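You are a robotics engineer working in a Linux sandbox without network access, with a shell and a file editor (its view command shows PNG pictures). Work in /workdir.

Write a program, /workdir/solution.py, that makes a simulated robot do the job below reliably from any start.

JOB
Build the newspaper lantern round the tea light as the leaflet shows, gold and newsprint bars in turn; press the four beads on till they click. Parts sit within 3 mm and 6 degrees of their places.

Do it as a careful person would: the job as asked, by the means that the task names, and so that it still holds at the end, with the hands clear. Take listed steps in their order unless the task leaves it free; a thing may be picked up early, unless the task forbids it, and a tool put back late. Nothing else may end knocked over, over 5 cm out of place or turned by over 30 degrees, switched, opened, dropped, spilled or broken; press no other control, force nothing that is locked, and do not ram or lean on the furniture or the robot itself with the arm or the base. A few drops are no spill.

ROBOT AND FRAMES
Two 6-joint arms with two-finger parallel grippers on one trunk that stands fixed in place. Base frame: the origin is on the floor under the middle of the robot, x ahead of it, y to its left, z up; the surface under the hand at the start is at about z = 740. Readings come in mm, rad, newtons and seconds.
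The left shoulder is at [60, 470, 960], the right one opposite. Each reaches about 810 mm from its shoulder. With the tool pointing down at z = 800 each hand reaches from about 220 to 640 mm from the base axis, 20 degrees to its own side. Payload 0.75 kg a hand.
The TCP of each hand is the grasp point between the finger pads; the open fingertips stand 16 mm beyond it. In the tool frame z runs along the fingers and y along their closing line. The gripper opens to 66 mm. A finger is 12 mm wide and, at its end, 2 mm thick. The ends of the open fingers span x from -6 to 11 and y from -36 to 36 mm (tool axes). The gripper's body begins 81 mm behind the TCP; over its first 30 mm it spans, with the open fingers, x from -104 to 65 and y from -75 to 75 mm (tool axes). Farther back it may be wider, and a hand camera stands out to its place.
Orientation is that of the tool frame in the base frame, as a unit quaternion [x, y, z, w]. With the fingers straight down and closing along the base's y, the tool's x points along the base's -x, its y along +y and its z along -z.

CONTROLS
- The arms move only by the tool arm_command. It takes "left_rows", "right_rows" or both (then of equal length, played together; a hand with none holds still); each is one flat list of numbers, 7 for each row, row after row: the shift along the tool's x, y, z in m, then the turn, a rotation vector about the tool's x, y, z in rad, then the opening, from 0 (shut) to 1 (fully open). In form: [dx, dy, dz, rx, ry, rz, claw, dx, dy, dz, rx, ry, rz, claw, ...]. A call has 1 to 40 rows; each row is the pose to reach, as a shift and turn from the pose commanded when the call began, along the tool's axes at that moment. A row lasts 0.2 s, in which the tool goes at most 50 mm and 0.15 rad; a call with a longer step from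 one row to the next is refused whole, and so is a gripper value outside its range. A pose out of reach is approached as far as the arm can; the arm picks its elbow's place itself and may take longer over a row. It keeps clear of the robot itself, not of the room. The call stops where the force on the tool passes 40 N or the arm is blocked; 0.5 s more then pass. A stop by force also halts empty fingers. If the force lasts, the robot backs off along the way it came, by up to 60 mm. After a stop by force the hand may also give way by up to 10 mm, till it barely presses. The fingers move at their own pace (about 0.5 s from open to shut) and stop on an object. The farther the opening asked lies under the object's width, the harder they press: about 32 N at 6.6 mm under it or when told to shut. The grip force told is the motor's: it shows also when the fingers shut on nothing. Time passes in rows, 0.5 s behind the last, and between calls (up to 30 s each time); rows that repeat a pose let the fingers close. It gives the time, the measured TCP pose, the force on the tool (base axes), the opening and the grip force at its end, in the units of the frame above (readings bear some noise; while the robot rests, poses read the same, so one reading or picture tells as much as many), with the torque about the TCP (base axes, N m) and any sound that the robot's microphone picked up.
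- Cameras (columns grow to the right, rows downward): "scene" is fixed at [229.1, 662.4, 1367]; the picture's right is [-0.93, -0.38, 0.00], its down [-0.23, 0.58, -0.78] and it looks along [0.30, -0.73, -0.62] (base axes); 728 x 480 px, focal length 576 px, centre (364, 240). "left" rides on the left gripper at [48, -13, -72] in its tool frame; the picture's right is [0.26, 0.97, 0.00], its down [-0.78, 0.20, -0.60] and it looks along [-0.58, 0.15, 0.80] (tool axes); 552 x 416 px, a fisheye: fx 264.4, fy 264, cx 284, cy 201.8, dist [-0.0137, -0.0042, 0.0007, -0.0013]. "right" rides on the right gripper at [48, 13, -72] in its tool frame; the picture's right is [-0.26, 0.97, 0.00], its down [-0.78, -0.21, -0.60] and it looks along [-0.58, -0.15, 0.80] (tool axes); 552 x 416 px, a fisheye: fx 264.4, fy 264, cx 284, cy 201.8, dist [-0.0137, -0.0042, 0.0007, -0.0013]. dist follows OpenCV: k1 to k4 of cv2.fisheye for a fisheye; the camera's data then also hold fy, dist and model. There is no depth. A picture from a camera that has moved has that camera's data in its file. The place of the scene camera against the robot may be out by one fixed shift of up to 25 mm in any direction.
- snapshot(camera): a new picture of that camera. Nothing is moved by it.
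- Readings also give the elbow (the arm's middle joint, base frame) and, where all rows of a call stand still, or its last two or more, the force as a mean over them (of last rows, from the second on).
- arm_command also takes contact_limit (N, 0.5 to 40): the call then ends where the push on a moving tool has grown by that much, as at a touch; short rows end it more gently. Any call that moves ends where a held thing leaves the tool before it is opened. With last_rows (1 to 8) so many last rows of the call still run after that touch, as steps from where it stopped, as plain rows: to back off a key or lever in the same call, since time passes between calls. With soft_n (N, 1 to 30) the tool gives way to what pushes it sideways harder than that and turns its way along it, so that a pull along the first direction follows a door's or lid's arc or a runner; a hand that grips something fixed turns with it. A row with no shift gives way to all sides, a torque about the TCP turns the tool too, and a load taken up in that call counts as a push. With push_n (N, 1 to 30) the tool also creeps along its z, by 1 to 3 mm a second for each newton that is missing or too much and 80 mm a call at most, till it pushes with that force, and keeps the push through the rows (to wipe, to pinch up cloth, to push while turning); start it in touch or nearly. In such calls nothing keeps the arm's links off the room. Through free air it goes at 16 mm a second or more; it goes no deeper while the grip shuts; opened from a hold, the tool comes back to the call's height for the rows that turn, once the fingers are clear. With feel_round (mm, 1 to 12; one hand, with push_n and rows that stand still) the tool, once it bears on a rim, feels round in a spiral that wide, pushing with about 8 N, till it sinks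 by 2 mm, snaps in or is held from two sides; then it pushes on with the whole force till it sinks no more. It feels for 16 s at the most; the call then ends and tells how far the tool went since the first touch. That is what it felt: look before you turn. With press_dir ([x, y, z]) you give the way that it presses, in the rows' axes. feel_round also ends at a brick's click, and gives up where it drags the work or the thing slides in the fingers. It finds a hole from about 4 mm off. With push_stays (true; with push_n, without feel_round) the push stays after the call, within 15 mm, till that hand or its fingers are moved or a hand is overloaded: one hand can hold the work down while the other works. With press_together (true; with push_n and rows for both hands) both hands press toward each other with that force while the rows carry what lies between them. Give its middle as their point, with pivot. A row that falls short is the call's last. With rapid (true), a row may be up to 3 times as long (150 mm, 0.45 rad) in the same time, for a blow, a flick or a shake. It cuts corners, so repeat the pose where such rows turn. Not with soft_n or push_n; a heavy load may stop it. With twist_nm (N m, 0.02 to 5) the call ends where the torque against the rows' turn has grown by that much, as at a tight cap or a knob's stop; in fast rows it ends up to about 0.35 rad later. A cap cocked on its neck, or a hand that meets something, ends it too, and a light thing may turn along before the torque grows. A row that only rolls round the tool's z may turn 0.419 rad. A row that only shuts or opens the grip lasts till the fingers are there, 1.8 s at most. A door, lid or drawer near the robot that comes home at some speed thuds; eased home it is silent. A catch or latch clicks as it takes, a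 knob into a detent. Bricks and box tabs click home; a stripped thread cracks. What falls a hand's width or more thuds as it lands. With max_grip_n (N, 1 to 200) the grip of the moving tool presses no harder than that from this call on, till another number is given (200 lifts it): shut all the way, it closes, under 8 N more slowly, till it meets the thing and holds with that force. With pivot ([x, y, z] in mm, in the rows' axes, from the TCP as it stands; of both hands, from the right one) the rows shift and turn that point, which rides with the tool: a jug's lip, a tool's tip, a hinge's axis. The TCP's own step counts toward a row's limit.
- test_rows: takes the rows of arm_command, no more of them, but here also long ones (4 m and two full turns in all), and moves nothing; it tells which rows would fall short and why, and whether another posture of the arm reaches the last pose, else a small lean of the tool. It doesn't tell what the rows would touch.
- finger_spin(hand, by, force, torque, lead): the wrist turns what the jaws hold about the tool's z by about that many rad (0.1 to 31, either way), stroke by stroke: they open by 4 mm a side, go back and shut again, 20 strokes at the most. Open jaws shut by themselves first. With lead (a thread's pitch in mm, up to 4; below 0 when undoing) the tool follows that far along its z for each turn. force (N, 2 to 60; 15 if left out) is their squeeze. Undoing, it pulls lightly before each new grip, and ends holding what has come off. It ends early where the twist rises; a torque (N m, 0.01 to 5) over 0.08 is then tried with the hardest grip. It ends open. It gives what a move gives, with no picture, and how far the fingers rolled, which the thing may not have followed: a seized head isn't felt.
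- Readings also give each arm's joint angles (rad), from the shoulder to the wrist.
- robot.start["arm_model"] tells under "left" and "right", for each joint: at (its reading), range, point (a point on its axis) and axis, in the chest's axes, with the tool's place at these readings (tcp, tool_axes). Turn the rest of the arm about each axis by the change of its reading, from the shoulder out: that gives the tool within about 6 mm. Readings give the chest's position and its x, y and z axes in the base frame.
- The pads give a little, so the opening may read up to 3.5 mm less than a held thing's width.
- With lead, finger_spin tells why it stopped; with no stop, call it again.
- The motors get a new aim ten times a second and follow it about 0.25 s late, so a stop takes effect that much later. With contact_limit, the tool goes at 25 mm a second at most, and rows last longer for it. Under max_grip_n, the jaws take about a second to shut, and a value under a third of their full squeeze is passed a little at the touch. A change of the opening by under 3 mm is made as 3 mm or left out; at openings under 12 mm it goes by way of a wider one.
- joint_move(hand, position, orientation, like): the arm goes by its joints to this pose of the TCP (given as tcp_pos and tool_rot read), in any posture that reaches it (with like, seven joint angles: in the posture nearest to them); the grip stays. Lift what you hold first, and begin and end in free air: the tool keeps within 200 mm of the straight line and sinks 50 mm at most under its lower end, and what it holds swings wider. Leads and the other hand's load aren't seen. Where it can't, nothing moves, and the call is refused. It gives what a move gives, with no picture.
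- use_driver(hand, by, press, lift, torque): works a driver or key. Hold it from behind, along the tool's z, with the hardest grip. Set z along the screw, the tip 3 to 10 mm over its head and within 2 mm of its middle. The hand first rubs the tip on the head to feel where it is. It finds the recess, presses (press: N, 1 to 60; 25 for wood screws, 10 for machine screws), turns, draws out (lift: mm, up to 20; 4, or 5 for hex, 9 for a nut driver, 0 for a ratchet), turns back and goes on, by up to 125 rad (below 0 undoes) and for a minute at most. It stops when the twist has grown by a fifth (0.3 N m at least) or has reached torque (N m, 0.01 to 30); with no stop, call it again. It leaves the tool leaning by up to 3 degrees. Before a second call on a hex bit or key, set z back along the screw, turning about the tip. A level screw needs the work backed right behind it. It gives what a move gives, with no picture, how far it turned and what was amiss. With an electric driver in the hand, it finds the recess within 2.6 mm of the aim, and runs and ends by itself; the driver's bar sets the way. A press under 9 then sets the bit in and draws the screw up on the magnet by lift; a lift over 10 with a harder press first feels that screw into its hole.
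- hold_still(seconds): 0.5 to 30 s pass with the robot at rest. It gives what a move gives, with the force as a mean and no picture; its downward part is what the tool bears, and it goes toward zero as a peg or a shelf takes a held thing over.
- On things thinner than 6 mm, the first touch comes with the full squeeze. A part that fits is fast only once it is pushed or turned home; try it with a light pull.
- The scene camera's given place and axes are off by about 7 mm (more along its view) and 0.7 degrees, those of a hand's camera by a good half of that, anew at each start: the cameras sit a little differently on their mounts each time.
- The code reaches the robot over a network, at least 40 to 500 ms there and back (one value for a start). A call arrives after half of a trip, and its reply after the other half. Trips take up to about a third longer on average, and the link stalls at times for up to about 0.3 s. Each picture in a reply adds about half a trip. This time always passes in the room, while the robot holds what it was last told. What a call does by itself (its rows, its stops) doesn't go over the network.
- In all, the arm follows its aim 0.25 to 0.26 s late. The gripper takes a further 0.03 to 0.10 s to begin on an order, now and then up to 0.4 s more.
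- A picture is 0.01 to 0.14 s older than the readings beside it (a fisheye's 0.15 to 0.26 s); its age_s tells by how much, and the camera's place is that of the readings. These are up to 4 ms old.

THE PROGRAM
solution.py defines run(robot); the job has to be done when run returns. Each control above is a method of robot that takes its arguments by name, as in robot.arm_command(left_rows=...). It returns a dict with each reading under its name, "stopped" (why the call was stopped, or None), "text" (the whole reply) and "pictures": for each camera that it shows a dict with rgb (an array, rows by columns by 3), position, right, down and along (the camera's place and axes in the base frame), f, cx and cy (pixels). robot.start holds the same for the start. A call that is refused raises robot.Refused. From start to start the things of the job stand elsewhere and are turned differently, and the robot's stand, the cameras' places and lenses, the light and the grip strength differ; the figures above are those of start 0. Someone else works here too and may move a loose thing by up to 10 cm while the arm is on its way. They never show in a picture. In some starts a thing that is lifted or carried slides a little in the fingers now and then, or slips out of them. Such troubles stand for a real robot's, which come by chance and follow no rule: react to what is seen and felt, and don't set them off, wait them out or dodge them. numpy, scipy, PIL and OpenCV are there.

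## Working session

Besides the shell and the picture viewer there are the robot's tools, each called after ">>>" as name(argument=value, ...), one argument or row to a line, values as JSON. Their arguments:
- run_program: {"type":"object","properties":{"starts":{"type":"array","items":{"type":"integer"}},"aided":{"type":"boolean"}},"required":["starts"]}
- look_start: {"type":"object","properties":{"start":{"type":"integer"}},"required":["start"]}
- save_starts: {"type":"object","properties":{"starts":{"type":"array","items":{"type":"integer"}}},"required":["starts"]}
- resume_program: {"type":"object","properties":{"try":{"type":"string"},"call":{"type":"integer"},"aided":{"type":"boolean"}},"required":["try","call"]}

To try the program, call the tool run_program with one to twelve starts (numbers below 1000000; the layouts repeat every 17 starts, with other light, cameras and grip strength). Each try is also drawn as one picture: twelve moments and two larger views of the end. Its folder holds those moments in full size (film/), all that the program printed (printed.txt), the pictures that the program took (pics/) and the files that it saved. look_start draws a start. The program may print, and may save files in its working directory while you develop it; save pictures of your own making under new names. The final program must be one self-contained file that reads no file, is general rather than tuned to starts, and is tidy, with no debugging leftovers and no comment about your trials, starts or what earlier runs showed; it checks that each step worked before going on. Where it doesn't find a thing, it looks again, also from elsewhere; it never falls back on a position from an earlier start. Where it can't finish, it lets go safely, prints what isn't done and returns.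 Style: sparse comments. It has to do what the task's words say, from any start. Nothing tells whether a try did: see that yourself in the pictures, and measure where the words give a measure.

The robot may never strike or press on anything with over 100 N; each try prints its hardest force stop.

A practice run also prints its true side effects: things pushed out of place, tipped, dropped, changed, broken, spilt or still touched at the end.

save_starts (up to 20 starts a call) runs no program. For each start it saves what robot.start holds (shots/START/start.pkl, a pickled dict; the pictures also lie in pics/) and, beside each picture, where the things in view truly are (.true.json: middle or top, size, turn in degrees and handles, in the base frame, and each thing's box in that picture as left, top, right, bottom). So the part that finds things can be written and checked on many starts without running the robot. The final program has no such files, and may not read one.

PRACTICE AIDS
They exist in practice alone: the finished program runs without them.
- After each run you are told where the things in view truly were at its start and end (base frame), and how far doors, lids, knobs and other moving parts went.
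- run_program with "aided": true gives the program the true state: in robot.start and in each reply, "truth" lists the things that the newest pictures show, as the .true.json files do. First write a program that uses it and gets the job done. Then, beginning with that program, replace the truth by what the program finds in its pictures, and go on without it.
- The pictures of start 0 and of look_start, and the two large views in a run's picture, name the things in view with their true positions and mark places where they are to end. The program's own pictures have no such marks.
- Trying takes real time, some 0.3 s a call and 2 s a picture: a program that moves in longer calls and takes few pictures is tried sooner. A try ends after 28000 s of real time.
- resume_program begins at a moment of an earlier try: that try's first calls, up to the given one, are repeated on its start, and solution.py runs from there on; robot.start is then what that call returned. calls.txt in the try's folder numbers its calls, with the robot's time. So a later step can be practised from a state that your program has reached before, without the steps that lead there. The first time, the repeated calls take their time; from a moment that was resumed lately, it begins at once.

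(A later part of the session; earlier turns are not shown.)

```bash
cd /workdir && cat src/d_view.py src/e_arm.py
```

```text
# ---------------------------------------------------------------- pictures

def blur(image, sigma):
    return cv2.GaussianBlur(np.float32(image), (0, 0), sigma)


class View:
    """A fisheye picture with the camera's pose in the site frame."""

    def __init__(self, picture, camera):
        self.camera = camera
        self.focal = np.array([picture['f'], picture.get('fy', picture['f'])], float)
        self.centre = np.array([picture['cx'], picture['cy']], float)
        self.dist = np.array(picture['dist'], float)
        self.rgb = np.asarray(picture['rgb'], np.float32)
        logs = np.log(blur(self.rgb, 0.6) + 4)
        self.looks = np.dstack([logs[..., 0] - logs[..., 1], logs[..., 2] - logs[..., 1], logs[..., 1]])
        lit = self.looks[::3, ::3][self.looks[::3, ::3, 2] > 4.2]
        blueness = lit[:, 1] - lit[:, 0]
        self.blue = np.median(lit[blueness > np.percentile(blueness, 97) - 0.12], 0)
        red, blue, level = (self.blue + LOOKS).T
        self.colours = np.exp(level[:, None] + np.c_[red, 0 * red, blue])
        self.level, self.maps = self.looks[..., 2] - self.blue[2], {}
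        gripper = np.uint8((self.level < -0.55) & (self.likeness(BLACK, 0.15) > 0.3))
        self.free = 1 - np.float32(cv2.dilate(cv2.morphologyEx(gripper, cv2.MORPH_OPEN, np.ones((15, 15))), np.ones((11, 11))))

    def likeness(self, stuff, tolerance):
        return np.exp(-0.5 * np.sum((self.looks[..., :2] - self.blue[:2] - LOOKS[stuff, :2]) ** 2, -1) / tolerance ** 2)

    def evidence(self, kind):
        """How much each pixel looks like a kind of part. Gold differs from the table's wood by its fine grain."""
        if kind not in self.maps:
            stuffs = {solid.stuff for solid in kind.shape}
            found = [self.likeness(stuff, tolerance) for stuff, tolerance in
                     ((NEWS, 0.1), (WHITE, 0.1), (GREEN, 0.3), (RED, 0.25)) if stuff in stuffs]
            if kind.shape[0].stuff == GOLD:
                golden = cv2.erode(self.likeness(GOLD, 0.16), np.ones((3, 3))) ** 3 + 1e-4
                mean = blur(self.level * golden, 2.5) / blur(golden, 2.5)
                grain = blur(np.abs(self.level - mean) * golden, 1.5) / blur(golden, 1.5)
                found.append(self.likeness(GOLD, 0.16) * np.clip((grain - 0.015) / 0.04, 0, 1))
            lit = 1 if kind in (BEAD, CROWN) else np.clip((blur(self.level, 1) + 0.95) / 0.4, 0, 1)
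            self.maps[kind] = blur(np.max(found, 0) * lit, 1.2)
        return self.maps[kind]

    def pixels(self, rays):
        d = rays @ self.camera[:3, :3]
        r = np.maximum(np.hypot(d[..., 0], d[..., 1]), 1e-9)
        angle = np.arctan2(r, d[..., 2])
        bent = angle * np.polyval(np.r_[self.dist[::-1], 1], np.minimum(angle, 1.4) ** 2)
        return self.centre + self.focal * d[..., :2] * (bent / r)[..., None]

    def project(self, points):
        return self.pixels(np.asarray(points, float) - self.camera[:3, 3])

    def shows(self, pixels, margin=2):
        size = np.array(self.rgb.shape[1::-1])
        return (np.all((pixels > margin) & (pixels < size - 1 - margin), -1)
                & (np.linalg.norm(pixels - self.centre, axis=-1) < 0.98 * self.focal[0] - margin))

    @staticmethod
    def sample(image, pixels):
        grid = np.ascontiguousarray(pixels, np.float32)
        return cv2.remap(np.float32(image), grid, None, cv2.INTER_LINEAR, borderMode=cv2.BORDER_REPLICATE)


class Edges:
    """The outline points of a body that a view should show, and how well each offset across them fits."""

    CHROMA = np.array([1.0, 1.0, 0.35])
    STEP = 0.5

    def __init__(self, view, solids, place, others, reach, spacing=4.0):
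        eye, focal = view.camera[:3, 3], view.focal[0]
        local = carry(inv(place), eye)
        points, outs, inner = [], [], []
        for solid in solids:
            p, tangent = solid.outline(local, spacing / focal)
            out = unit(np.cross(p - local, tangent))
            points.append(p)
            outs.append(out * np.sign(np.sum(out * (p - solid.centre), 1))[:, None])
            inner.append(np.full(len(p), solid.stuff))
        points, outs, inner = carry(place, np.vstack(points)), np.vstack(outs) @ place[:3, :3].T, np.hstack(inner)
        keep = view.shows(view.project(points), 4)
        points, outs, inner = points[keep], outs[keep], inner[keep]
        far, rays = np.linalg.norm(points - eye, axis=1), unit(points - eye)
        sides = np.cross(rays, outs)
        probes = [(1, 0), (3, 0), (-1.5, 0), (1.5, 2.5), (1.5, -2.5)]
        probes = unit(np.vstack([rays + (a * outs + b * sides) / focal for a, b in probes]))
        depth, stuff, which = (a.reshape(5, -1) for a in cast([(solids, place)] + others, eye, probes))
        outer = stuff[0]
        contrast = (LOOKS[outer] - LOOKS[inner]) * self.CHROMA
        beyond = np.where(inner == HOLE, which == 0, (depth > far - 1) | (stuff == TABLE))
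        keep = (np.all(beyond[[0, 1, 3, 4]], 0) & (stuff[1] == outer)
                & (which[2] == 0) & (stuff[2] == inner) & (np.linalg.norm(contrast, axis=1) > 0.13))
        self.points, self.outs, self.inner, self.outer = points[keep], outs[keep], inner[keep], outer[keep]
        self.scale, contrast = focal / far[keep], contrast[keep]
        self.offsets = np.arange(-reach - 4, reach + 4.1, self.STEP)
        self.score = np.zeros((keep.sum(), len(self.offsets)))
        if not keep.any():
            return
        lines = rays[keep, None] + outs[keep, None] * self.offsets[:, None] / focal
        grids = [view.pixels(lines + k * sides[keep, None] / focal) for k in (-1.3, 0, 1.3)]
        looks = sum(view.sample(view.looks, grid) for grid in grids) / 3 * self.CHROMA
        size = np.linalg.norm(contrast, axis=1)[:, None]
        slope = gaussian_filter1d(np.einsum('nsc,nc->ns', looks, contrast), 2, 1, order=1) / size ** 2
        self.score = np.clip(slope * 7.5, 0, 1.3) * view.shows(grids[1])
        # For the exact place, a mix of the channels that is blind to the shading of the inner stuff.
        inside, outside = view.colours[self.inner], view.colours[self.outer]
        blind = outside - unit(inside) * np.sum(outside * unit(inside), 1)[:, None]
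        distinct = np.linalg.norm(blind, axis=1) > 0.07 * np.linalg.norm(outside, axis=1)
        mix = np.where((distinct & (self.inner < BLACK))[:, None], blind, outside - inside)
        profile = np.einsum('nsc,nc->ns', sum(view.sample(view.rgb, grid) for grid in grids), mix)
        self.sharp = np.maximum(gaussian_filter1d(profile, 2, 1, order=1), 0)
        self.trust = np.minimum(size[:, 0] / 0.45, 1) ** 2

    def peaks(self, expected, width):
        """The best edge near each expected offset, and its strength."""
        rows = np.arange(len(self.score))
        top = np.zeros_like(self.score)
        top[:, 1:-1] = self.score[:, 1:-1] * ((self.score[:, 1:-1] >= self.score[:, :-2])
                                              & (self.score[:, 1:-1] >= self.score[:, 2:]))
        k = np.argmax(np.minimum(top, 0.8) * np.exp(-0.5 * ((self.offsets - expected[:, None]) / (2 * width)) ** 2), 1)
        strength = np.minimum(top[rows, k], 0.8) / 0.8
        near = np.exp(-0.5 * ((np.arange(len(self.offsets)) - k[:, None]) / 4.0) ** 2)
        k = np.clip(np.argmax(self.sharp * near * (self.score > 0.1), 1), 1, len(self.offsets) - 2)
        a, b, c = (self.sharp[rows, k + i] for i in (-1, 0, 1))
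        fine = np.clip((a - c) / np.minimum(2 * (a - 2 * b + c), -1e-6), -1, 1)
        return self.offsets[k] + self.STEP * fine, strength


class Fit:
    """A body's pose fitted to views. Its spread holds for shifts and turns of a frame (hinge) fixed in the body."""

    def __init__(self, sights, guess, spread, reaches=(10, 4), prior=None, hinge=np.eye(4)):
        prior = guess if prior is None else prior
        self.spread = np.diag(np.square(spread)) if np.ndim(spread) == 1 else spread
        stiffness = np.linalg.inv(self.spread)
        self.place, self.cover, self.count = guess, 0.0, 0
        for reach in reaches:
            self.edges = [Edges(view, solids, self.place, others, reach) for view, solids, others in sights]
            edges = [e for e in self.edges if len(e.points)]
            if not edges:
                self.cover, self.count = 0.0, 0
                return
            back = inv(self.place @ hinge)
            points = carry(back, np.vstack([e.points for e in edges]))
            outs = np.vstack([e.outs for e in edges]) @ back[:3, :3].T
            slopes = np.c_[outs, np.cross(points, outs)] * np.hstack([e.scale for e in edges])[:, None]
            trust = np.hstack([e.trust for e in edges])
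            cuts = np.cumsum([len(e.points) for e in edges])[:-1]
            pull, move = twist(back @ prior @ hinge), np.zeros(6)
            for width in np.geomspace(reach * 0.6, max(0.7, reach / 8), 7):
                expected = slopes @ move
                found, strength = np.hstack([e.peaks(x, width) for e, x in zip(edges, np.split(expected, cuts))])
                weight = trust * strength ** 2 / (1 + ((found - expected) / width) ** 2) ** 2 / (1 + width ** 2)
                normal = slopes.T @ (slopes * weight[:, None]) + stiffness
                move = np.linalg.solve(normal, slopes.T @ (weight * found) + stiffness @ pull)
            self.place = self.place @ hinge @ untwist(move) @ inv(hinge)
            self.misses = found - slopes @ move
            self.good = (np.abs(self.misses) < 1.5) & (strength > 0.4)
            self.count, self.spread = int(self.good.sum()), np.linalg.inv(normal)
            self.cover = float(trust @ self.good / trust.sum())


# ---------------------------------------------------------------- arms

UPPER_ARM, ELBOW_BEND, FOREARM, HAND = 305.85, 0.196, 300.0, 199.7
LOWEST = np.array([-2.9, -1.7, 0.55, -2.9, 0.3, -2.9])
HIGHEST = np.array([2.9, 1.15, 2.9, 2.9, 2.1, 2.9])
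DOWN = ry(np.pi)
GAPE = 66.0
# How far the command must lead each joint against friction and sag: when it falls and when it rises.
LEADS = np.array([[-2.5, -54, -13, -2, -3, -2], [2.5, -6, -1, 2, 3, 2]]) / 1000


def forward(side, q):
    """The tool's pose in the base frame. side is 1 for the left arm and -1 for the right."""
    turret = rz(-side * q[0])
    forearm = turret @ ry(q[1] + q[2])
    tool = forearm @ rz(-side * q[3]) @ ry(q[4]) @ rz(-side * q[5])
    wrist = (60, side * 470, 960) + UPPER_ARM * turret @ ry(q[1] + ELBOW_BEND)[:, 2] + FOREARM * forearm[:, 2]
    return pose(tool, wrist + HAND * tool[:, 2])


def backward(side, tools):
    """Joint angles for one pose or many, elbow up; a pose out of reach gives a straight elbow."""
    x, y, z = np.moveaxis(tools[..., :3, 3] - HAND * tools[..., :3, 2] - (60, side * 470, 960), -1, 0)
    heading, out = np.arctan2(y, x), np.hypot(x, y)
    bend = np.arccos(np.clip((out ** 2 + z ** 2 - UPPER_ARM ** 2 - FOREARM ** 2) / (2 * UPPER_ARM * FOREARM), -1, 1))
    lean = np.arctan2(out, z) - np.arctan2(FOREARM * np.sin(bend), UPPER_ARM + FOREARM * np.cos(bend))
    ch, sh, c, s = (a[..., None] for a in (np.cos(heading), np.sin(heading), np.cos(lean + bend), np.sin(lean + bend)))
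    ahead = ch * tools[..., 0, :3] + sh * tools[..., 1, :3]
    across = ch * tools[..., 1, :3] - sh * tools[..., 0, :3]
    under, along = c * ahead - s * tools[..., 2, :3], s * ahead + c * tools[..., 2, :3]
    return np.stack([-side * heading, lean - ELBOW_BEND, bend + ELBOW_BEND,
                     -side * np.arctan2(across[..., 2], under[..., 2]), np.arccos(np.clip(along[..., 2], -1, 1)),
                     -side * np.arctan2(along[..., 1], -along[..., 0])], -1)


def slopes_of(function, values):
    """How a pose changes, in its own frame, with each of the values it depends on."""
    back = inv(function(values))
    return np.array([twist(back @ function(values + step)) for step in np.eye(len(values)) * 1e-5]).T / 1e-5


def between(a, b, share):
    return pose(a[:3, :3] @ rot(share * rotvec(inv(a) @ b)), a[:3, 3] + share * (b[:3, 3] - a[:3, 3]))


class Gauge:
    """Kalman filter for an arm's errors: its stand, joint zeros, tool, and a rest that fades as the arm moves."""

    REST = np.square([1.0, 1.0, 1.0, 0.005, 0.005, 0.005])

    def __init__(self, side, site):
        self.side, self.site, self.anchor = side, site, np.zeros(6)
        self.errors = np.zeros(24)
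        self.spread = np.diag(np.r_[np.square([25, 25, 8, 0.01, 0.01, 0.1, 0.02, 0.02, 0.03, 0.05, 0.05, 0.05,
                                               1.5, 1.5, 1.5, 0.008, 0.008, 0.008]), self.REST])

    def fade(self, q):
        return np.exp(-np.linalg.norm((q - self.anchor) * [2, 2, 2, 1, 1, 0.7]))

    def tool(self, q, errors=None):
        """The true tool pose in the site frame at these joint readings."""
        e = self.errors if errors is None else errors
        return (untwist(e[:6]) @ inv(self.site) @ forward(self.side, q + e[6:12])
                @ untwist(e[12:18] + self.fade(q) * e[18:]))

    def joints(self, tools, rest=0.0):
        e = self.errors
        return backward(self.side, self.site @ inv(untwist(e[:6])) @ tools @ inv(untwist(e[12:18] + rest * e[18:]))) - e[6:12]

    def exact_joints(self, tool):
        return self.joints(tool, self.fade(self.joints(tool)))

    def doubt(self, q):
        """Moves the filter to these readings and gives the spread of the tool's pose there."""
        keep = np.r_[np.ones(18), np.full(6, self.fade(q))]
        self.errors, self.anchor = self.errors * keep, q
        self.spread = self.spread * np.outer(keep, keep) + np.diag(np.r_[np.zeros(18), self.REST * (1.03 - keep[-1] ** 2)])
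        slopes = slopes_of(lambda e: self.tool(q, e), self.errors)
        return slopes @ self.spread @ slopes.T

    def learn(self, q, tool, spread):
        """Takes in the pose and spread that a picture gave, starting from doubt(q)."""
        slopes = slopes_of(lambda e: self.tool(q, e), self.errors)
        before = slopes @ self.spread @ slopes.T
        gain = self.spread @ slopes.T @ np.linalg.inv(before)
        for _ in range(3):
            self.errors = self.errors + gain @ twist(inv(self.tool(q)) @ tool)
        self.spread = self.spread - gain @ (before - spread) @ gain.T


class Hand:
    """An arm with its gripper and camera. Poses are true ones, in the site frame."""

    def __init__(self, robot, name):
        self.robot, self.name, self.side = robot, name, 1 if name == 'left' else -1
        self.gauge, self.opening = Gauge(self.side, pose()), GAPE
        self.read(robot.start)
        self.mount = self.told_mount = inv(forward(self.side, self.q)) @ camera_of(robot.start['pictures'][name])
        self.aim, self.trim, self.synced, self.load = self.q, np.zeros(6), False, None

    def read(self, reply):
        self.reply, self.stopped, self.width = reply, reply['stopped'], reply[self.name + '_width']
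        told = pose(Rotation.from_quat(reply[self.name + '_tool_rot']).as_matrix(), reply[self.name + '_tcp_pos'])
        q = np.delete(reply[self.name + '_joint angles'], 2)
        weights = np.array([0.01, 0.01, 0.01, 1, 1, 1])
        slopes = slopes_of(lambda j: forward(self.side, j), q) * weights[:, None]
        rest = twist(inv(forward(self.side, q)) @ told) * weights
        self.q = q + np.linalg.solve(slopes.T @ slopes + np.eye(6), slopes.T @ rest)

    @property
    def tool(self):
        return self.gauge.tool(self.q)

    def snapshot(self):
        picture = self.robot.snapshot(camera=self.name)['pictures'][self.name]
        self.q = backward(self.side, camera_of(picture) @ inv(self.told_mount))
        return picture

    def sync(self, q):
        """Goes to joint readings by an absolute move, after which the commanded pose is known."""
        goal = forward(self.side, q)
        self.read(self.robot.joint_move(hand=self.name, position=goal[:3, 3].tolist(),
                                        orientation=Rotation.from_matrix(goal[:3, :3]).as_quat().tolist(),
                                        like=np.insert(q, 2, 0).tolist()))
        self.aim, self.synced = q, not self.stopped

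    def send(self, aims, **options):
        """Plays commanded joint angles as rows; False if the robot stopped on the way."""
        goals, last = [], forward(self.side, self.aim)
        for aim in aims:
            goal = forward(self.side, aim)
            step = twist(inv(last) @ goal)
            count = int(max(np.linalg.norm(step[:3]) / 48, np.linalg.norm(step[3:]) / 0.145)) + 1
            goals += [between(last, goal, (i + 1) / count) for i in range(count)]
            last = goal
        for first in range(0, len(goals), 40):
            back, batch = inv(forward(self.side, self.aim)), goals[first:first + 40]
            rows = [np.r_[twist(back @ goal) / [1000, 1000, 1000, 1, 1, 1], self.opening / GAPE] for goal in batch]
            self.read(self.robot.arm_command(**{self.name + '_rows': np.ravel(rows).tolist()}, **options))
            self.aim = backward(self.side, batch[-1])
            if self.stopped:
                self.aim, self.synced = self.q, False
                return False
        return True

    def follow(self, path, **options):
        """Takes the joint readings along a path, leading each joint by its friction."""
        aims, last, aim = [], self.q, self.aim
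        for q in path:
            moving = np.abs(q - last) > 0.001
            aim = np.where(moving, q + self.trim + np.where(q > last, LEADS[1], LEADS[0]), aim)
            last = np.where(moving, q, last)
            aims.append(aim)
        return self.send(aims, **options)

    def straight(self, start, goal, step):
        move = twist(inv(start) @ goal)
        count = int(max(np.linalg.norm(move[:3]), 300 * np.linalg.norm(move[3:])) / step) + 1
        return [self.gauge.exact_joints(between(start, goal, (i + 1) / count)) for i in range(count)]

    def line(self, goal, step=30.0, **options):
        return self.follow(self.straight(self.tool, goal, step), **options)

    def settle(self, goal, point, within=(0.6, 0.6, 2.0), tries=4, up=UP):
        """Comes down to a pose, again and again if need be, each joint always from the same side."""
        for attempt in range(tries):
            q, above = self.gauge.exact_joints(goal), shift(*9 * up) @ goal
            away = self.gauge.exact_joints(above) - q
            away = np.where(away < 0, -1, 1) * np.maximum(np.abs(away), [0.004, 0.012, 0.01, 0.008, 0.008, 0.008])
            away[1] = -abs(away[1])
            path = self.straight(self.tool, above, 15)[:-1] + [q + away * s for s in (1, 1, 0.75, 0.5, 0.25, 0)]
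            if not self.follow(path):
                return False
            miss = carry(self.tool, point) - carry(goal, point)
            log('    settle', miss)
            self.trim += self.steps_for(-np.clip(miss, -4, 4) * (0.8 if attempt == 0 else 0.5), point)
            level = unit(goal[:3, 1] * [1, 1, 0])
            if np.all(np.abs([miss @ np.cross(level, UP), miss @ level, miss[2]]) < within):
                return True
        return False

    def slopes(self, point):
        """How a point of the tool moves, and how the tool turns, in the site's axes with each joint."""
        slopes = slopes_of(lambda q: self.gauge.tool(q) @ shift(*point), self.q)
        return np.vstack([self.tool[:3, :3] @ slopes[:3], self.tool[:3, :3] @ slopes[3:]])

    def steps_for(self, move, point):
        slopes = self.slopes(point) * np.array([1, 1, 1, 100, 100, 100])[:, None]
        return np.linalg.solve(slopes.T @ slopes + 400 * np.eye(6), slopes.T @ np.r_[move, 0, 0, 0])

    def grip(self, opening, **options):
        self.opening = float(np.clip(opening, 0, GAPE))
        rows = [0.0] * 6 + [self.opening / GAPE]
        self.read(self.robot.arm_command(**{self.name + '_rows': rows}, **options))


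def camera_of(picture):
    axes = Rotation.from_matrix(np.c_[picture['right'], picture['down'], picture['along']]).as_matrix()
    return pose(axes, picture['position'])
```

```bash
cd /workdir && cat src/f_room.py src/g_kinds.py src/h_see.py
```

```text
# ---------------------------------------------------------------- room to move

def balls(points, radius):
    points = np.vstack(points)
    return np.c_[points, np.full(len(points), radius)]


def circle(radius, count, x=0.0, y=0.0, z=0.0):
    a = np.arange(count) * TAU / count
    return np.c_[x + radius * np.cos(a), y + radius * np.sin(a), np.full(count, z)]


def rim(xs, ys, z):
    corners = np.array([(xs[i], ys[j], z) for i, j in ((0, 0), (0, 1), (1, 1), (1, 0), (0, 0))])
    return [np.linspace(a, b, int(np.linalg.norm(b - a) / 7)) for a, b in zip(corners, corners[1:])]


def moved(place, bulk):
    return np.c_[carry(place, bulk[:, :3]), bulk[:, 3]]


FITTINGS = np.vstack([
    balls([np.linspace((*p, FOOT_TOP), (*p, POST_TOP - POST_RADIUS), 16) for p in POSTS], POST_RADIUS),
    balls([peg.centre + 2 * UP for peg in PEGS], 3.5),
    balls([(x, y, 3) for x in (20, 80) for y in (-180, -240)], 3),
    balls(rim((-58, 58), (-58, 58), FOOT_TOP - 2) + [circle(23, 24, z=FOOT_TOP + 2)], 2)])
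BOARD_RIM = balls(rim((-158, 118), (-278, 278), -2), 2)

PALM = [box((-20, 20), (-76, 76), (-105, -81), BLACK), box((20, 65), (-28, 28), (-105, -74), BLACK),
        box((-120, -20), (-22, 22), (-140, -95), BLACK), box((-42, 32), (-35, 35), (-230, -105), BLACK)]
ARM_BULK = np.vstack([balls([(0, y, z) for y in (-30, 30) for z in (5, -25, -55)], 28),
                      balls([(0, y, -95) for y in (-55, 0, 55)] + [(x, 0, -105) for x in (-95, -50, 40)], 36),
                      balls([(0, 0, z) for z in (-140, -180, -220)], 45)])
TIP = np.array([4.5, 0.0, 16.0])


def beyond_board(x, y):
    return np.maximum(np.abs(x + 20) - 140, np.abs(y) - 280)


def beyond_foot(x, y):
    return np.maximum(np.abs(x), np.abs(y)) - FOOT_HALF


def floor_height(x, y):
    return np.where(beyond_foot(x, y) < 0, FOOT_TOP, np.where(beyond_board(x, y) < 0, 0, -BOARD_THICK))


def gripper_gap(tools, width, bulk):
    """How far the gripper stays from a set of balls, for each of many tool poses. The palm gets a margin."""
    hulls = [(hull, side * width / 2, 0) for side in (-1, 1) for hull in FINGERS[side]] + [(hull, 0, 4) for hull in PALM]
    local = (bulk[None, :, :3] - tools[:, None, :3, 3]) @ tools[:, :3, :3]
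    gap = np.full(len(tools), 80.0)
    for hull, y, margin in hulls:
        points = local - (0, y, 0)
        row, column = np.nonzero(np.sum((points - hull.centre) ** 2, 2) < (hull.bound + 35 + bulk[:, 3]) ** 2)
        away = (points[row, column] @ hull.planes[:, :3].T + hull.planes[:, 3]).max(1)
        np.minimum.at(gap, row, away - bulk[column, 3] - margin)
    return gap


def ground_gap(tools, width, wall):
    """How far the gripper stays above the work and before the leaflet, whose foot is at x = wall or beyond."""
    corners = np.vstack([hull.corners + (0, side * width / 2, 0) for side in (-1, 1) for hull in FINGERS[side]]
                        + [hull.corners for hull in PALM])
    x, y, z = np.moveaxis(corners @ tools[:, :3, :3].transpose(0, 2, 1) + tools[:, None, :3, 3], -1, 0)
    # Fingertips may go near the ground; the palm may not.
    allowance = np.where(corners[:, 2] > 0, 4, np.where(corners[:, 2] < -70, -4, 0))
    return np.minimum(z - floor_height(x, y) + allowance, (wall + 0.7 * (z + BOARD_THICK) - x) * 0.8).min(1)


def load_gap(places, load, bulk):
    """How far a part stays from a set of balls, for each of many poses."""
    points = load[:, :3] @ places[:, :3, :3].transpose(0, 2, 1) + places[:, None, :3, 3]
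    away, index = cKDTree(bulk[:, :3]).query(points, k=2)
    return ((away - bulk[index, 3]).min(2) - load[:, 3]).min(1)


def strain(q):
    """A cost for postures in which the arm is inexact: elbow or wrist nearly straight."""
    cost = ((np.maximum(1.0 - q[..., 2], 0) / 0.2) ** 2 + (np.maximum(0.8 - q[..., 4], 0) / 0.25) ** 2
            + 0.04 * (q[..., 3] ** 2 + q[..., 5] ** 2))
    return np.where(np.all((q > LOWEST) & (q < HIGHEST), -1), cost, np.inf)


# ---------------------------------------------------------------- the parts

def sphere(count):
    """Directions spread evenly all round."""
    z, a = 1 - (2 * np.arange(count) + 1) / count, np.arange(count) * 2.39996
    return np.c_[np.sqrt(1 - z * z) * np.cos(a), np.sqrt(1 - z * z) * np.sin(a), z]


def grip_at(x, depth, tilt, heading=0.0):
    """The tool's pose on a part, with the lower corner of the fingertips at that depth."""
    return pose(rz(heading) @ ry(tilt) @ DOWN, (x, 0, depth + 4.9 * abs(np.sin(tilt)))) @ shift(*-TIP)


class Hold:
    """A way to hold parts: the openings to come down over one and to let it go, and tool poses with their costs."""

    def __init__(self, wide, loose, grips):
        self.wide, self.loose = wide, loose
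        self.grips, self.fees = (np.array(a) for a in zip(*grips))


class Kind:
    """What all parts of one sort share.

    period: the turn after which it looks the same, 0 if it is round; under: from its origin down to its underside;
    mouth: the height at which it meets its place; width: what the gripper reads on it in the true hold;
    makeshift: a hold that is only good for setting it down elsewhere.
    """

    def __init__(self, name, count, shape, bulk, period, under, mouth, width, hold, makeshift=None):
        self.name, self.count, self.shape, self.bulk, self.period = name, count, shape, bulk, period
        self.under, self.mouth, self.width, self.hold, self.makeshift = under, mouth, width, hold, makeshift or hold
        self.turns = np.array([pose(rz(a)) for a in np.arange(0, TAU - 0.01, period or TAU / 24)])
        if makeshift:
            self.turns = np.vstack([self.turns, self.turns @ pose(rx(np.pi))])
        self.holes = [solid for solid in shape if solid.stuff == HOLE]
        many = np.repeat(bulk, 100 // len(bulk) + 1, 0)
        ways = sphere(len(many))[np.arange(len(many)) * 37 % len(many)]
        skin, halo = many[:, :3] + 0.75 * many[:, 3:] * ways, many[:, :3] + (many[:, 3:] + 11) * unit(ways * (1, 1, 0))
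        halo = halo[(cdist(halo, bulk[:, :3]) - bulk[:, 3]).min(1) > 8]
        self.probes = np.vstack([skin, halo])
        self.signs = np.r_[np.full(len(skin), 1 / len(skin)), np.full(len(halo), -0.6 / len(halo))]


TILTS = np.arange(-0.9, 0.65, 0.1)
ROD_GRIPS = [(grip_at(x, depth, tilt), (x / 22) ** 2 + (tilt / 0.6) ** 2 + (depth + 5))
             for depth in (-5, -2.5) for x in (-18, -9, 0, 9, 18) for tilt in TILTS if abs(x - 16 * np.tan(tilt)) < 22]
ASKEW_GRIPS = [(pose(rx(side * roll)) @ grip_at(x, -4.5, tilt), (x / 22) ** 2 + (tilt / 0.6) ** 2 + fee)
               for roll, fee in ((0, 0), (0.25, 0.5), (0.5, 2), (1.05, 0), (1.2, 0.5), (1.35, 2), (1.55, 6))
               for side in (-1, 1) for x in (-14, 0, 14) for tilt in TILTS[1::2] if abs(x - 16 * np.tan(tilt)) < 22]


def bar_kind(name, stuff):
    shape = ([Cylinder((x, 0, -7), (x, 0, 7), EYE_RADIUS, stuff) for x in (-SPAN, SPAN)]
             + [Cylinder((-33, 0, z), (33, 0, z), 3.5, stuff, rims=False) for z in (-3.5, 3.5)]
             + [Spot((x, 0, 7 * side), side * UP, 2.9) for x in (-SPAN, SPAN) for side in (-1, 1)])
    bulk = balls([circle(6.5, 8, x, 0, z) for x in (-SPAN, SPAN) for z in (-3.5, 3.5)]
                 + [np.linspace((-30, 0, z), (30, 0, z), 11) for z in (-3.5, 3.5)], 3.5)
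    return Kind(name, 4, shape, bulk, np.pi, 7, POST_TOP, 4.8, Hold(19, 12, ROD_GRIPS), Hold(24, 22, ASKEW_GRIPS))


GOLD_BAR, NEWS_BAR = bar_kind('gold bar', GOLD), bar_kind('newsprint bar', NEWS)
BARS = (GOLD_BAR, NEWS_BAR)
CROWN = Kind('crown', 1,
             [Cylinder((x, y, -4), (x, y, 4), EYE_RADIUS, GOLD) for x, y in POSTS]
             + [Cylinder((*p * 0.58, 0), (*p * 0.85, 0), 3, GOLD, rims=False) for p in POSTS]
             + hoop(32.5, 4, -2, RED) + hoop(32.5, 4, 2, RED),
             np.vstack([balls([circle(6, 8, *p) for p in POSTS], 4), balls([circle(32.5, 40, z=z) for z in (-2, 2)], 2),
                        balls([(*p * s, 0) for p in POSTS for s in (0.64, 0.72, 0.8)], 3)]),
             np.pi / 2, 4, POST_TOP, 3.0,
             Hold(18, 10, [(pose(rz(a)) @ grip_at(32.5, -3.3, tilt, heading), (a / 0.5) ** 2 + (tilt / 0.4) ** 2)
                           for a in (-0.35, 0, 0.35) for heading in (-np.pi / 2, np.pi / 2) for tilt in TILTS[1::2]]))
LIGHT = Kind('tea light', 1,
             [Cylinder((0, 0, 0), (0, 0, 18), 19, WHITE), Cylinder((0, 0, 18), (0, 0, 34), 3, GOLD, rims=False)],
             balls([circle(15, 16, z=4), circle(15, 16, z=14), circle(8, 8, z=14), (0, 0, 24), (0, 0, 32)], 4),
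             0, 0, FOOT_TOP + 4.5, 35.7, Hold(51, 44, [(grip_at(0, 7, tilt), (tilt / 0.5) ** 2) for tilt in TILTS]))
BEAD = Kind('bead', 4, [Ball((0, 0, 0), 8.8, GREEN)], balls([(0, 0, 0)], 9), 0, 7, POST_TOP, 16.4,
            Hold(28, 23, [(pose(ry(tilt) @ DOWN) @ shift(-TIP[0], 0, -13), min((tilt / 0.7) ** 2, 3 * abs(tilt)))
                          for tilt in np.arange(-3.15, 3.1, 0.15)]))
KINDS = (CROWN, LIGHT, NEWS_BAR, GOLD_BAR, BEAD)


class Part:
    def __init__(self, kind, place, views=()):
        self.kind, self.rest, self.views = kind, place, list(views)
        self.hand = self.grasp = self.hold = self.seat = None
        self.handled, self.clicked = 0, False

    @property
    def place(self):
        return self.hand.tool @ self.grasp if self.hand else self.rest

    @place.setter
    def place(self, place):
        self.rest, self.grasp = place, inv(self.hand.tool) @ place if self.hand else None

    @property
    def body(self):
        return self.kind.shape, self.place

    @property
    def bulk(self):
        return moved(self.place, self.kind.bulk)


# ---------------------------------------------------------------- finding things in pictures

def plane(xs, ys, z):
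    """Points of a level plane as a picture: x along the rows, y down the columns."""
    return np.stack(np.broadcast_arrays(xs[None, :], ys[:, None], float(z)), -1)


def find_site(view):
    """The rough pose of the board and the foot, from a view whose camera is given in the base frame."""
    xs, ys, table = np.arange(0, 1000, 5.0), np.arange(-800, 800, 5.0), 740 + BOARD_THICK
    maps = np.zeros((len(ys), len(xs), 2), np.float32)
    for k, (stuff, z) in enumerate(((BLUE, table), (BROWN, table + FOOT_TOP))):
        pixels = view.project(plane(xs, ys, z))
        maps[..., k] = view.sample((view.level > -0.95) * (view.likeness(stuff, 0.12) - 0.3), pixels) * view.shows(pixels)
    best = (-np.inf,)
    for yaw in np.arange(-0.4, 0.41, 0.05):
        x, y, _ = np.moveaxis(plane(np.arange(-250, 251, 5.0), np.arange(-380, 381, 5.0), 0) @ rz(yaw), -1, 0)
        foot, out = beyond_foot(x, y) < 0, beyond_board(x, y)
        pattern = np.float32(np.dstack([(out < 0) * 1.0 - (out > 0) * (out < 50) - 4 * foot, 3 * foot]))
        _, score, _, (i, j) = cv2.minMaxLoc(cv2.matchTemplate(maps, pattern, cv2.TM_CCORR))
        best = max(best, (score, yaw, xs[i] + 250, ys[j] + 380))
    return pose(rz(best[1]), (*best[2:], table))


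SURFACE = plane(np.arange(-204, 301, 2.0), np.arange(-480, 481, 2.0), 0)
SURFACE[..., 2] = blur(floor_height(SURFACE[..., 0], SURFACE[..., 1]), 3)


def top_view(kind, views, known):
    """How much each spot of the work surface looks like a part of this kind, leaving out the known balls."""
    points, total, weights = SURFACE + (kind.under + kind.bulk[:, 2].mean()) * UP, 0, 0.03
    for view in views:
        free, eye = view.free.copy(), view.camera[:3, 3]
        radii = (known[:, 3] + 1.5) * view.focal[0] / np.linalg.norm(known[:, :3] - eye, axis=1)
        for (x, y), radius in zip(view.project(known[:, :3]), radii):
            cv2.circle(free, (round(x), round(y)), round(radius) + 1, 0, -1)
        pixels, away = view.project(points), eye - points
        weight = view.shows(pixels, 4) * view.sample(free, pixels) * (230 * away[..., 2] / np.sum(away ** 2, -1)) ** 2
        total, weights = total + weight * np.sqrt(view.sample(view.evidence(kind), pixels)), weights + weight
    return cv2.morphologyEx(np.float32((total / weights) ** 2), cv2.MORPH_TOPHAT, np.ones((21, 21)))


def likely_spots(kind, views, known, count):
    """Where the footprint of a kind fits the top view best: x, y and yaw."""
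    top, grid = top_view(kind, views, known), plane(*[np.arange(-84, 85, 2.0)] * 2, 0)
    best, yaws = np.zeros(top.shape), np.zeros(top.shape)
    for yaw in np.arange(0, kind.period + 0.01, 0.08):
        away = (cdist(grid[..., :2].reshape(-1, 2), kind.bulk[:, :2] @ rz(-yaw)[:2, :2]) - kind.bulk[:, 3]).min(1)
        inside, around = away < 0, (away > 4) & (away < 12)
        score = cv2.filter2D(top, -1, np.float32(inside / inside.sum() - around / around.sum()).reshape(grid.shape[:2]))
        yaws[score > best], best = yaw, np.maximum(best, score)
    spots = []
    while len(spots) < count and best.max() > 0.15:
        at = np.unravel_index(np.argmax(best), best.shape)
        spots.append(np.r_[SURFACE[at][:2], yaws[at]])
        local = (SURFACE - SURFACE[at]) @ rz(yaws[at])
        best[np.hypot(np.maximum(np.abs(local[..., 0]) - kind.bulk[:, 0].max(), 0), local[..., 1]) < 14] = 0
    return spots


def resting(kind, spots, roll):
    """The poses in which a part with that roll comes to lie at many spots (x, y, yaw)."""
    points, radii = kind.bulk[:, :3] @ rx(roll).T, kind.bulk[:, 3]
    if kind is BEAD:
        radii = radii - 2
    c, s = np.cos(spots[:, 2:]), np.sin(spots[:, 2:])
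    x, y = spots[:, :1] + c * points[:, 0] - s * points[:, 1], spots[:, 1:2] + s * points[:, 0] + c * points[:, 1]
    need = radii - BOARD_THICK
    for out, top in ((beyond_board(x, y), 0), (beyond_foot(x, y), FOOT_TOP)):
        need = np.where(out < radii, top + np.sqrt(np.maximum(radii ** 2 - np.maximum(out, 0) ** 2, 0)), need)
    pitches = np.arange(-0.3, 0.31, 0.025) if kind in BARS else np.zeros(1)
    heights = ((need - points[:, 2])[:, None] + pitches[:, None] * points[:, 0]).max(2)
    lowest = np.argmin(heights + np.abs(pitches), 1)
    places = np.tile(np.eye(4), (len(spots), 1, 1))
    places[:, :3, :3] = Rotation.from_euler('ZYX', np.c_[spots[:, 2], pitches[lowest], np.full(len(spots), roll)]).as_matrix()
    places[:, :3, 3] = np.c_[spots[:, :2], heights.min(1)]
    return places


def hole_darkness(view, centres, normals):
    """How much darker than its surround the mouth of each of many holes shows, and how squarely it is seen."""
    across = unit(np.cross(normals, (0.31, 0.53, 0.79)))
    rims = [np.cos(a) * across + np.sin(a) * np.cross(normals, across) for a in np.arange(8) * TAU / 8]
    inside, around = (np.array([view.sample(view.level, view.project(centres + radius * r)) for r in rims])
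                      for radius in (1.4, 4.8))
    pixels, facing = view.project(centres), np.sum(unit(view.camera[:3, 3] - centres) * normals, -1)
    return np.percentile(around, 25, axis=0) - inside.mean(0), facing * view.shows(pixels) * view.sample(view.free, pixels)


def agreement(kind, views, places):
    """For each of many poses: how well the part's looks show on it and not beside it, and how well its holes show."""
    def placed(points):
        return np.array(points) @ places[:, :3, :3].transpose(0, 2, 1) + places[:, None, :3, 3]

    probes, looks, seen, holes = placed(kind.probes), 0, 0.1, 0
    for view in views:
        pixels, near = view.project(probes), (230 / np.linalg.norm(view.camera[:3, 3] - places[0, :3, 3])) ** 2
        weight = near * view.shows(pixels) * view.sample(view.free, pixels)
        looks, seen = looks + (weight * view.sample(view.evidence(kind), pixels)) @ kind.signs, seen + weight.mean(1)
        if kind.holes:
            centres = placed([hole.centre for hole in kind.holes])
            dark, facing = hole_darkness(view, centres, placed([h.centre + h.axes[:, 2] for h in kind.holes]) - centres)
            holes = holes + near / 2 * np.sum(np.clip((facing - 0.25) / 0.4, 0, 1) * (np.clip(dark / 0.8, 0, 1) - 0.25), 1)
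    return (looks + holes) / seen


def lay(kind, views, spot):
    """The resting pose near a spot (x, y, yaw) that agrees best with the views, and how well it does."""
    steps = np.arange(-3, 4)
    grid = np.stack(np.meshgrid(steps, steps, steps / 60 if kind.period else [0]), -1).reshape(-1, 3)
    views, best = [view for view in views if view.shows(view.project((*spot[:2], 0)), -20)], (-np.inf,)
    for roll in (0, 0.25, -0.25, 0.5, -0.5, np.pi / 2) if kind in BARS else (0,):
        centre = spot
        for step in (2.5, 0.8):
            places = resting(kind, centre + step * grid, roll)
            score = agreement(kind, views, places) - 2e-3 * np.linalg.norm(grid * (1, 1, 60), axis=1)
            centre, place = centre + step * grid[np.argmax(score)], places[np.argmax(score)]
        level = np.ptp(floor_height(*moved(place, kind.bulk)[:, :2].T)) == 0
        score = score.max() - (0.3 if level else 0.01) * np.sin(2 * abs(roll))
        if score > best[0]:
            best = score, place
    return best


def find_hole(view, centre):
    """The direction from a bead's centre to its hole, if the view shows it."""
    normals = sphere(4000)
    dark, facing = hole_darkness(view, centre + BEAD.under * normals[:, None], normals[:, None])
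    around = view.sample(view.evidence(BEAD), view.project(centre + 8 * unit(normals[:, None] + 0.65 * sphere(14))))
    dark = dark[:, 0] * (facing[:, 0] > 0.35) * (np.median(around, 1) > 0.2)
    log('  hole', round(dark.max(), 2), round(facing[np.argmax(dark), 0], 2))
    return unit(np.maximum(dark - 0.8 * dark.max(), 0) @ normals) if dark.max() > 0.5 else None
```

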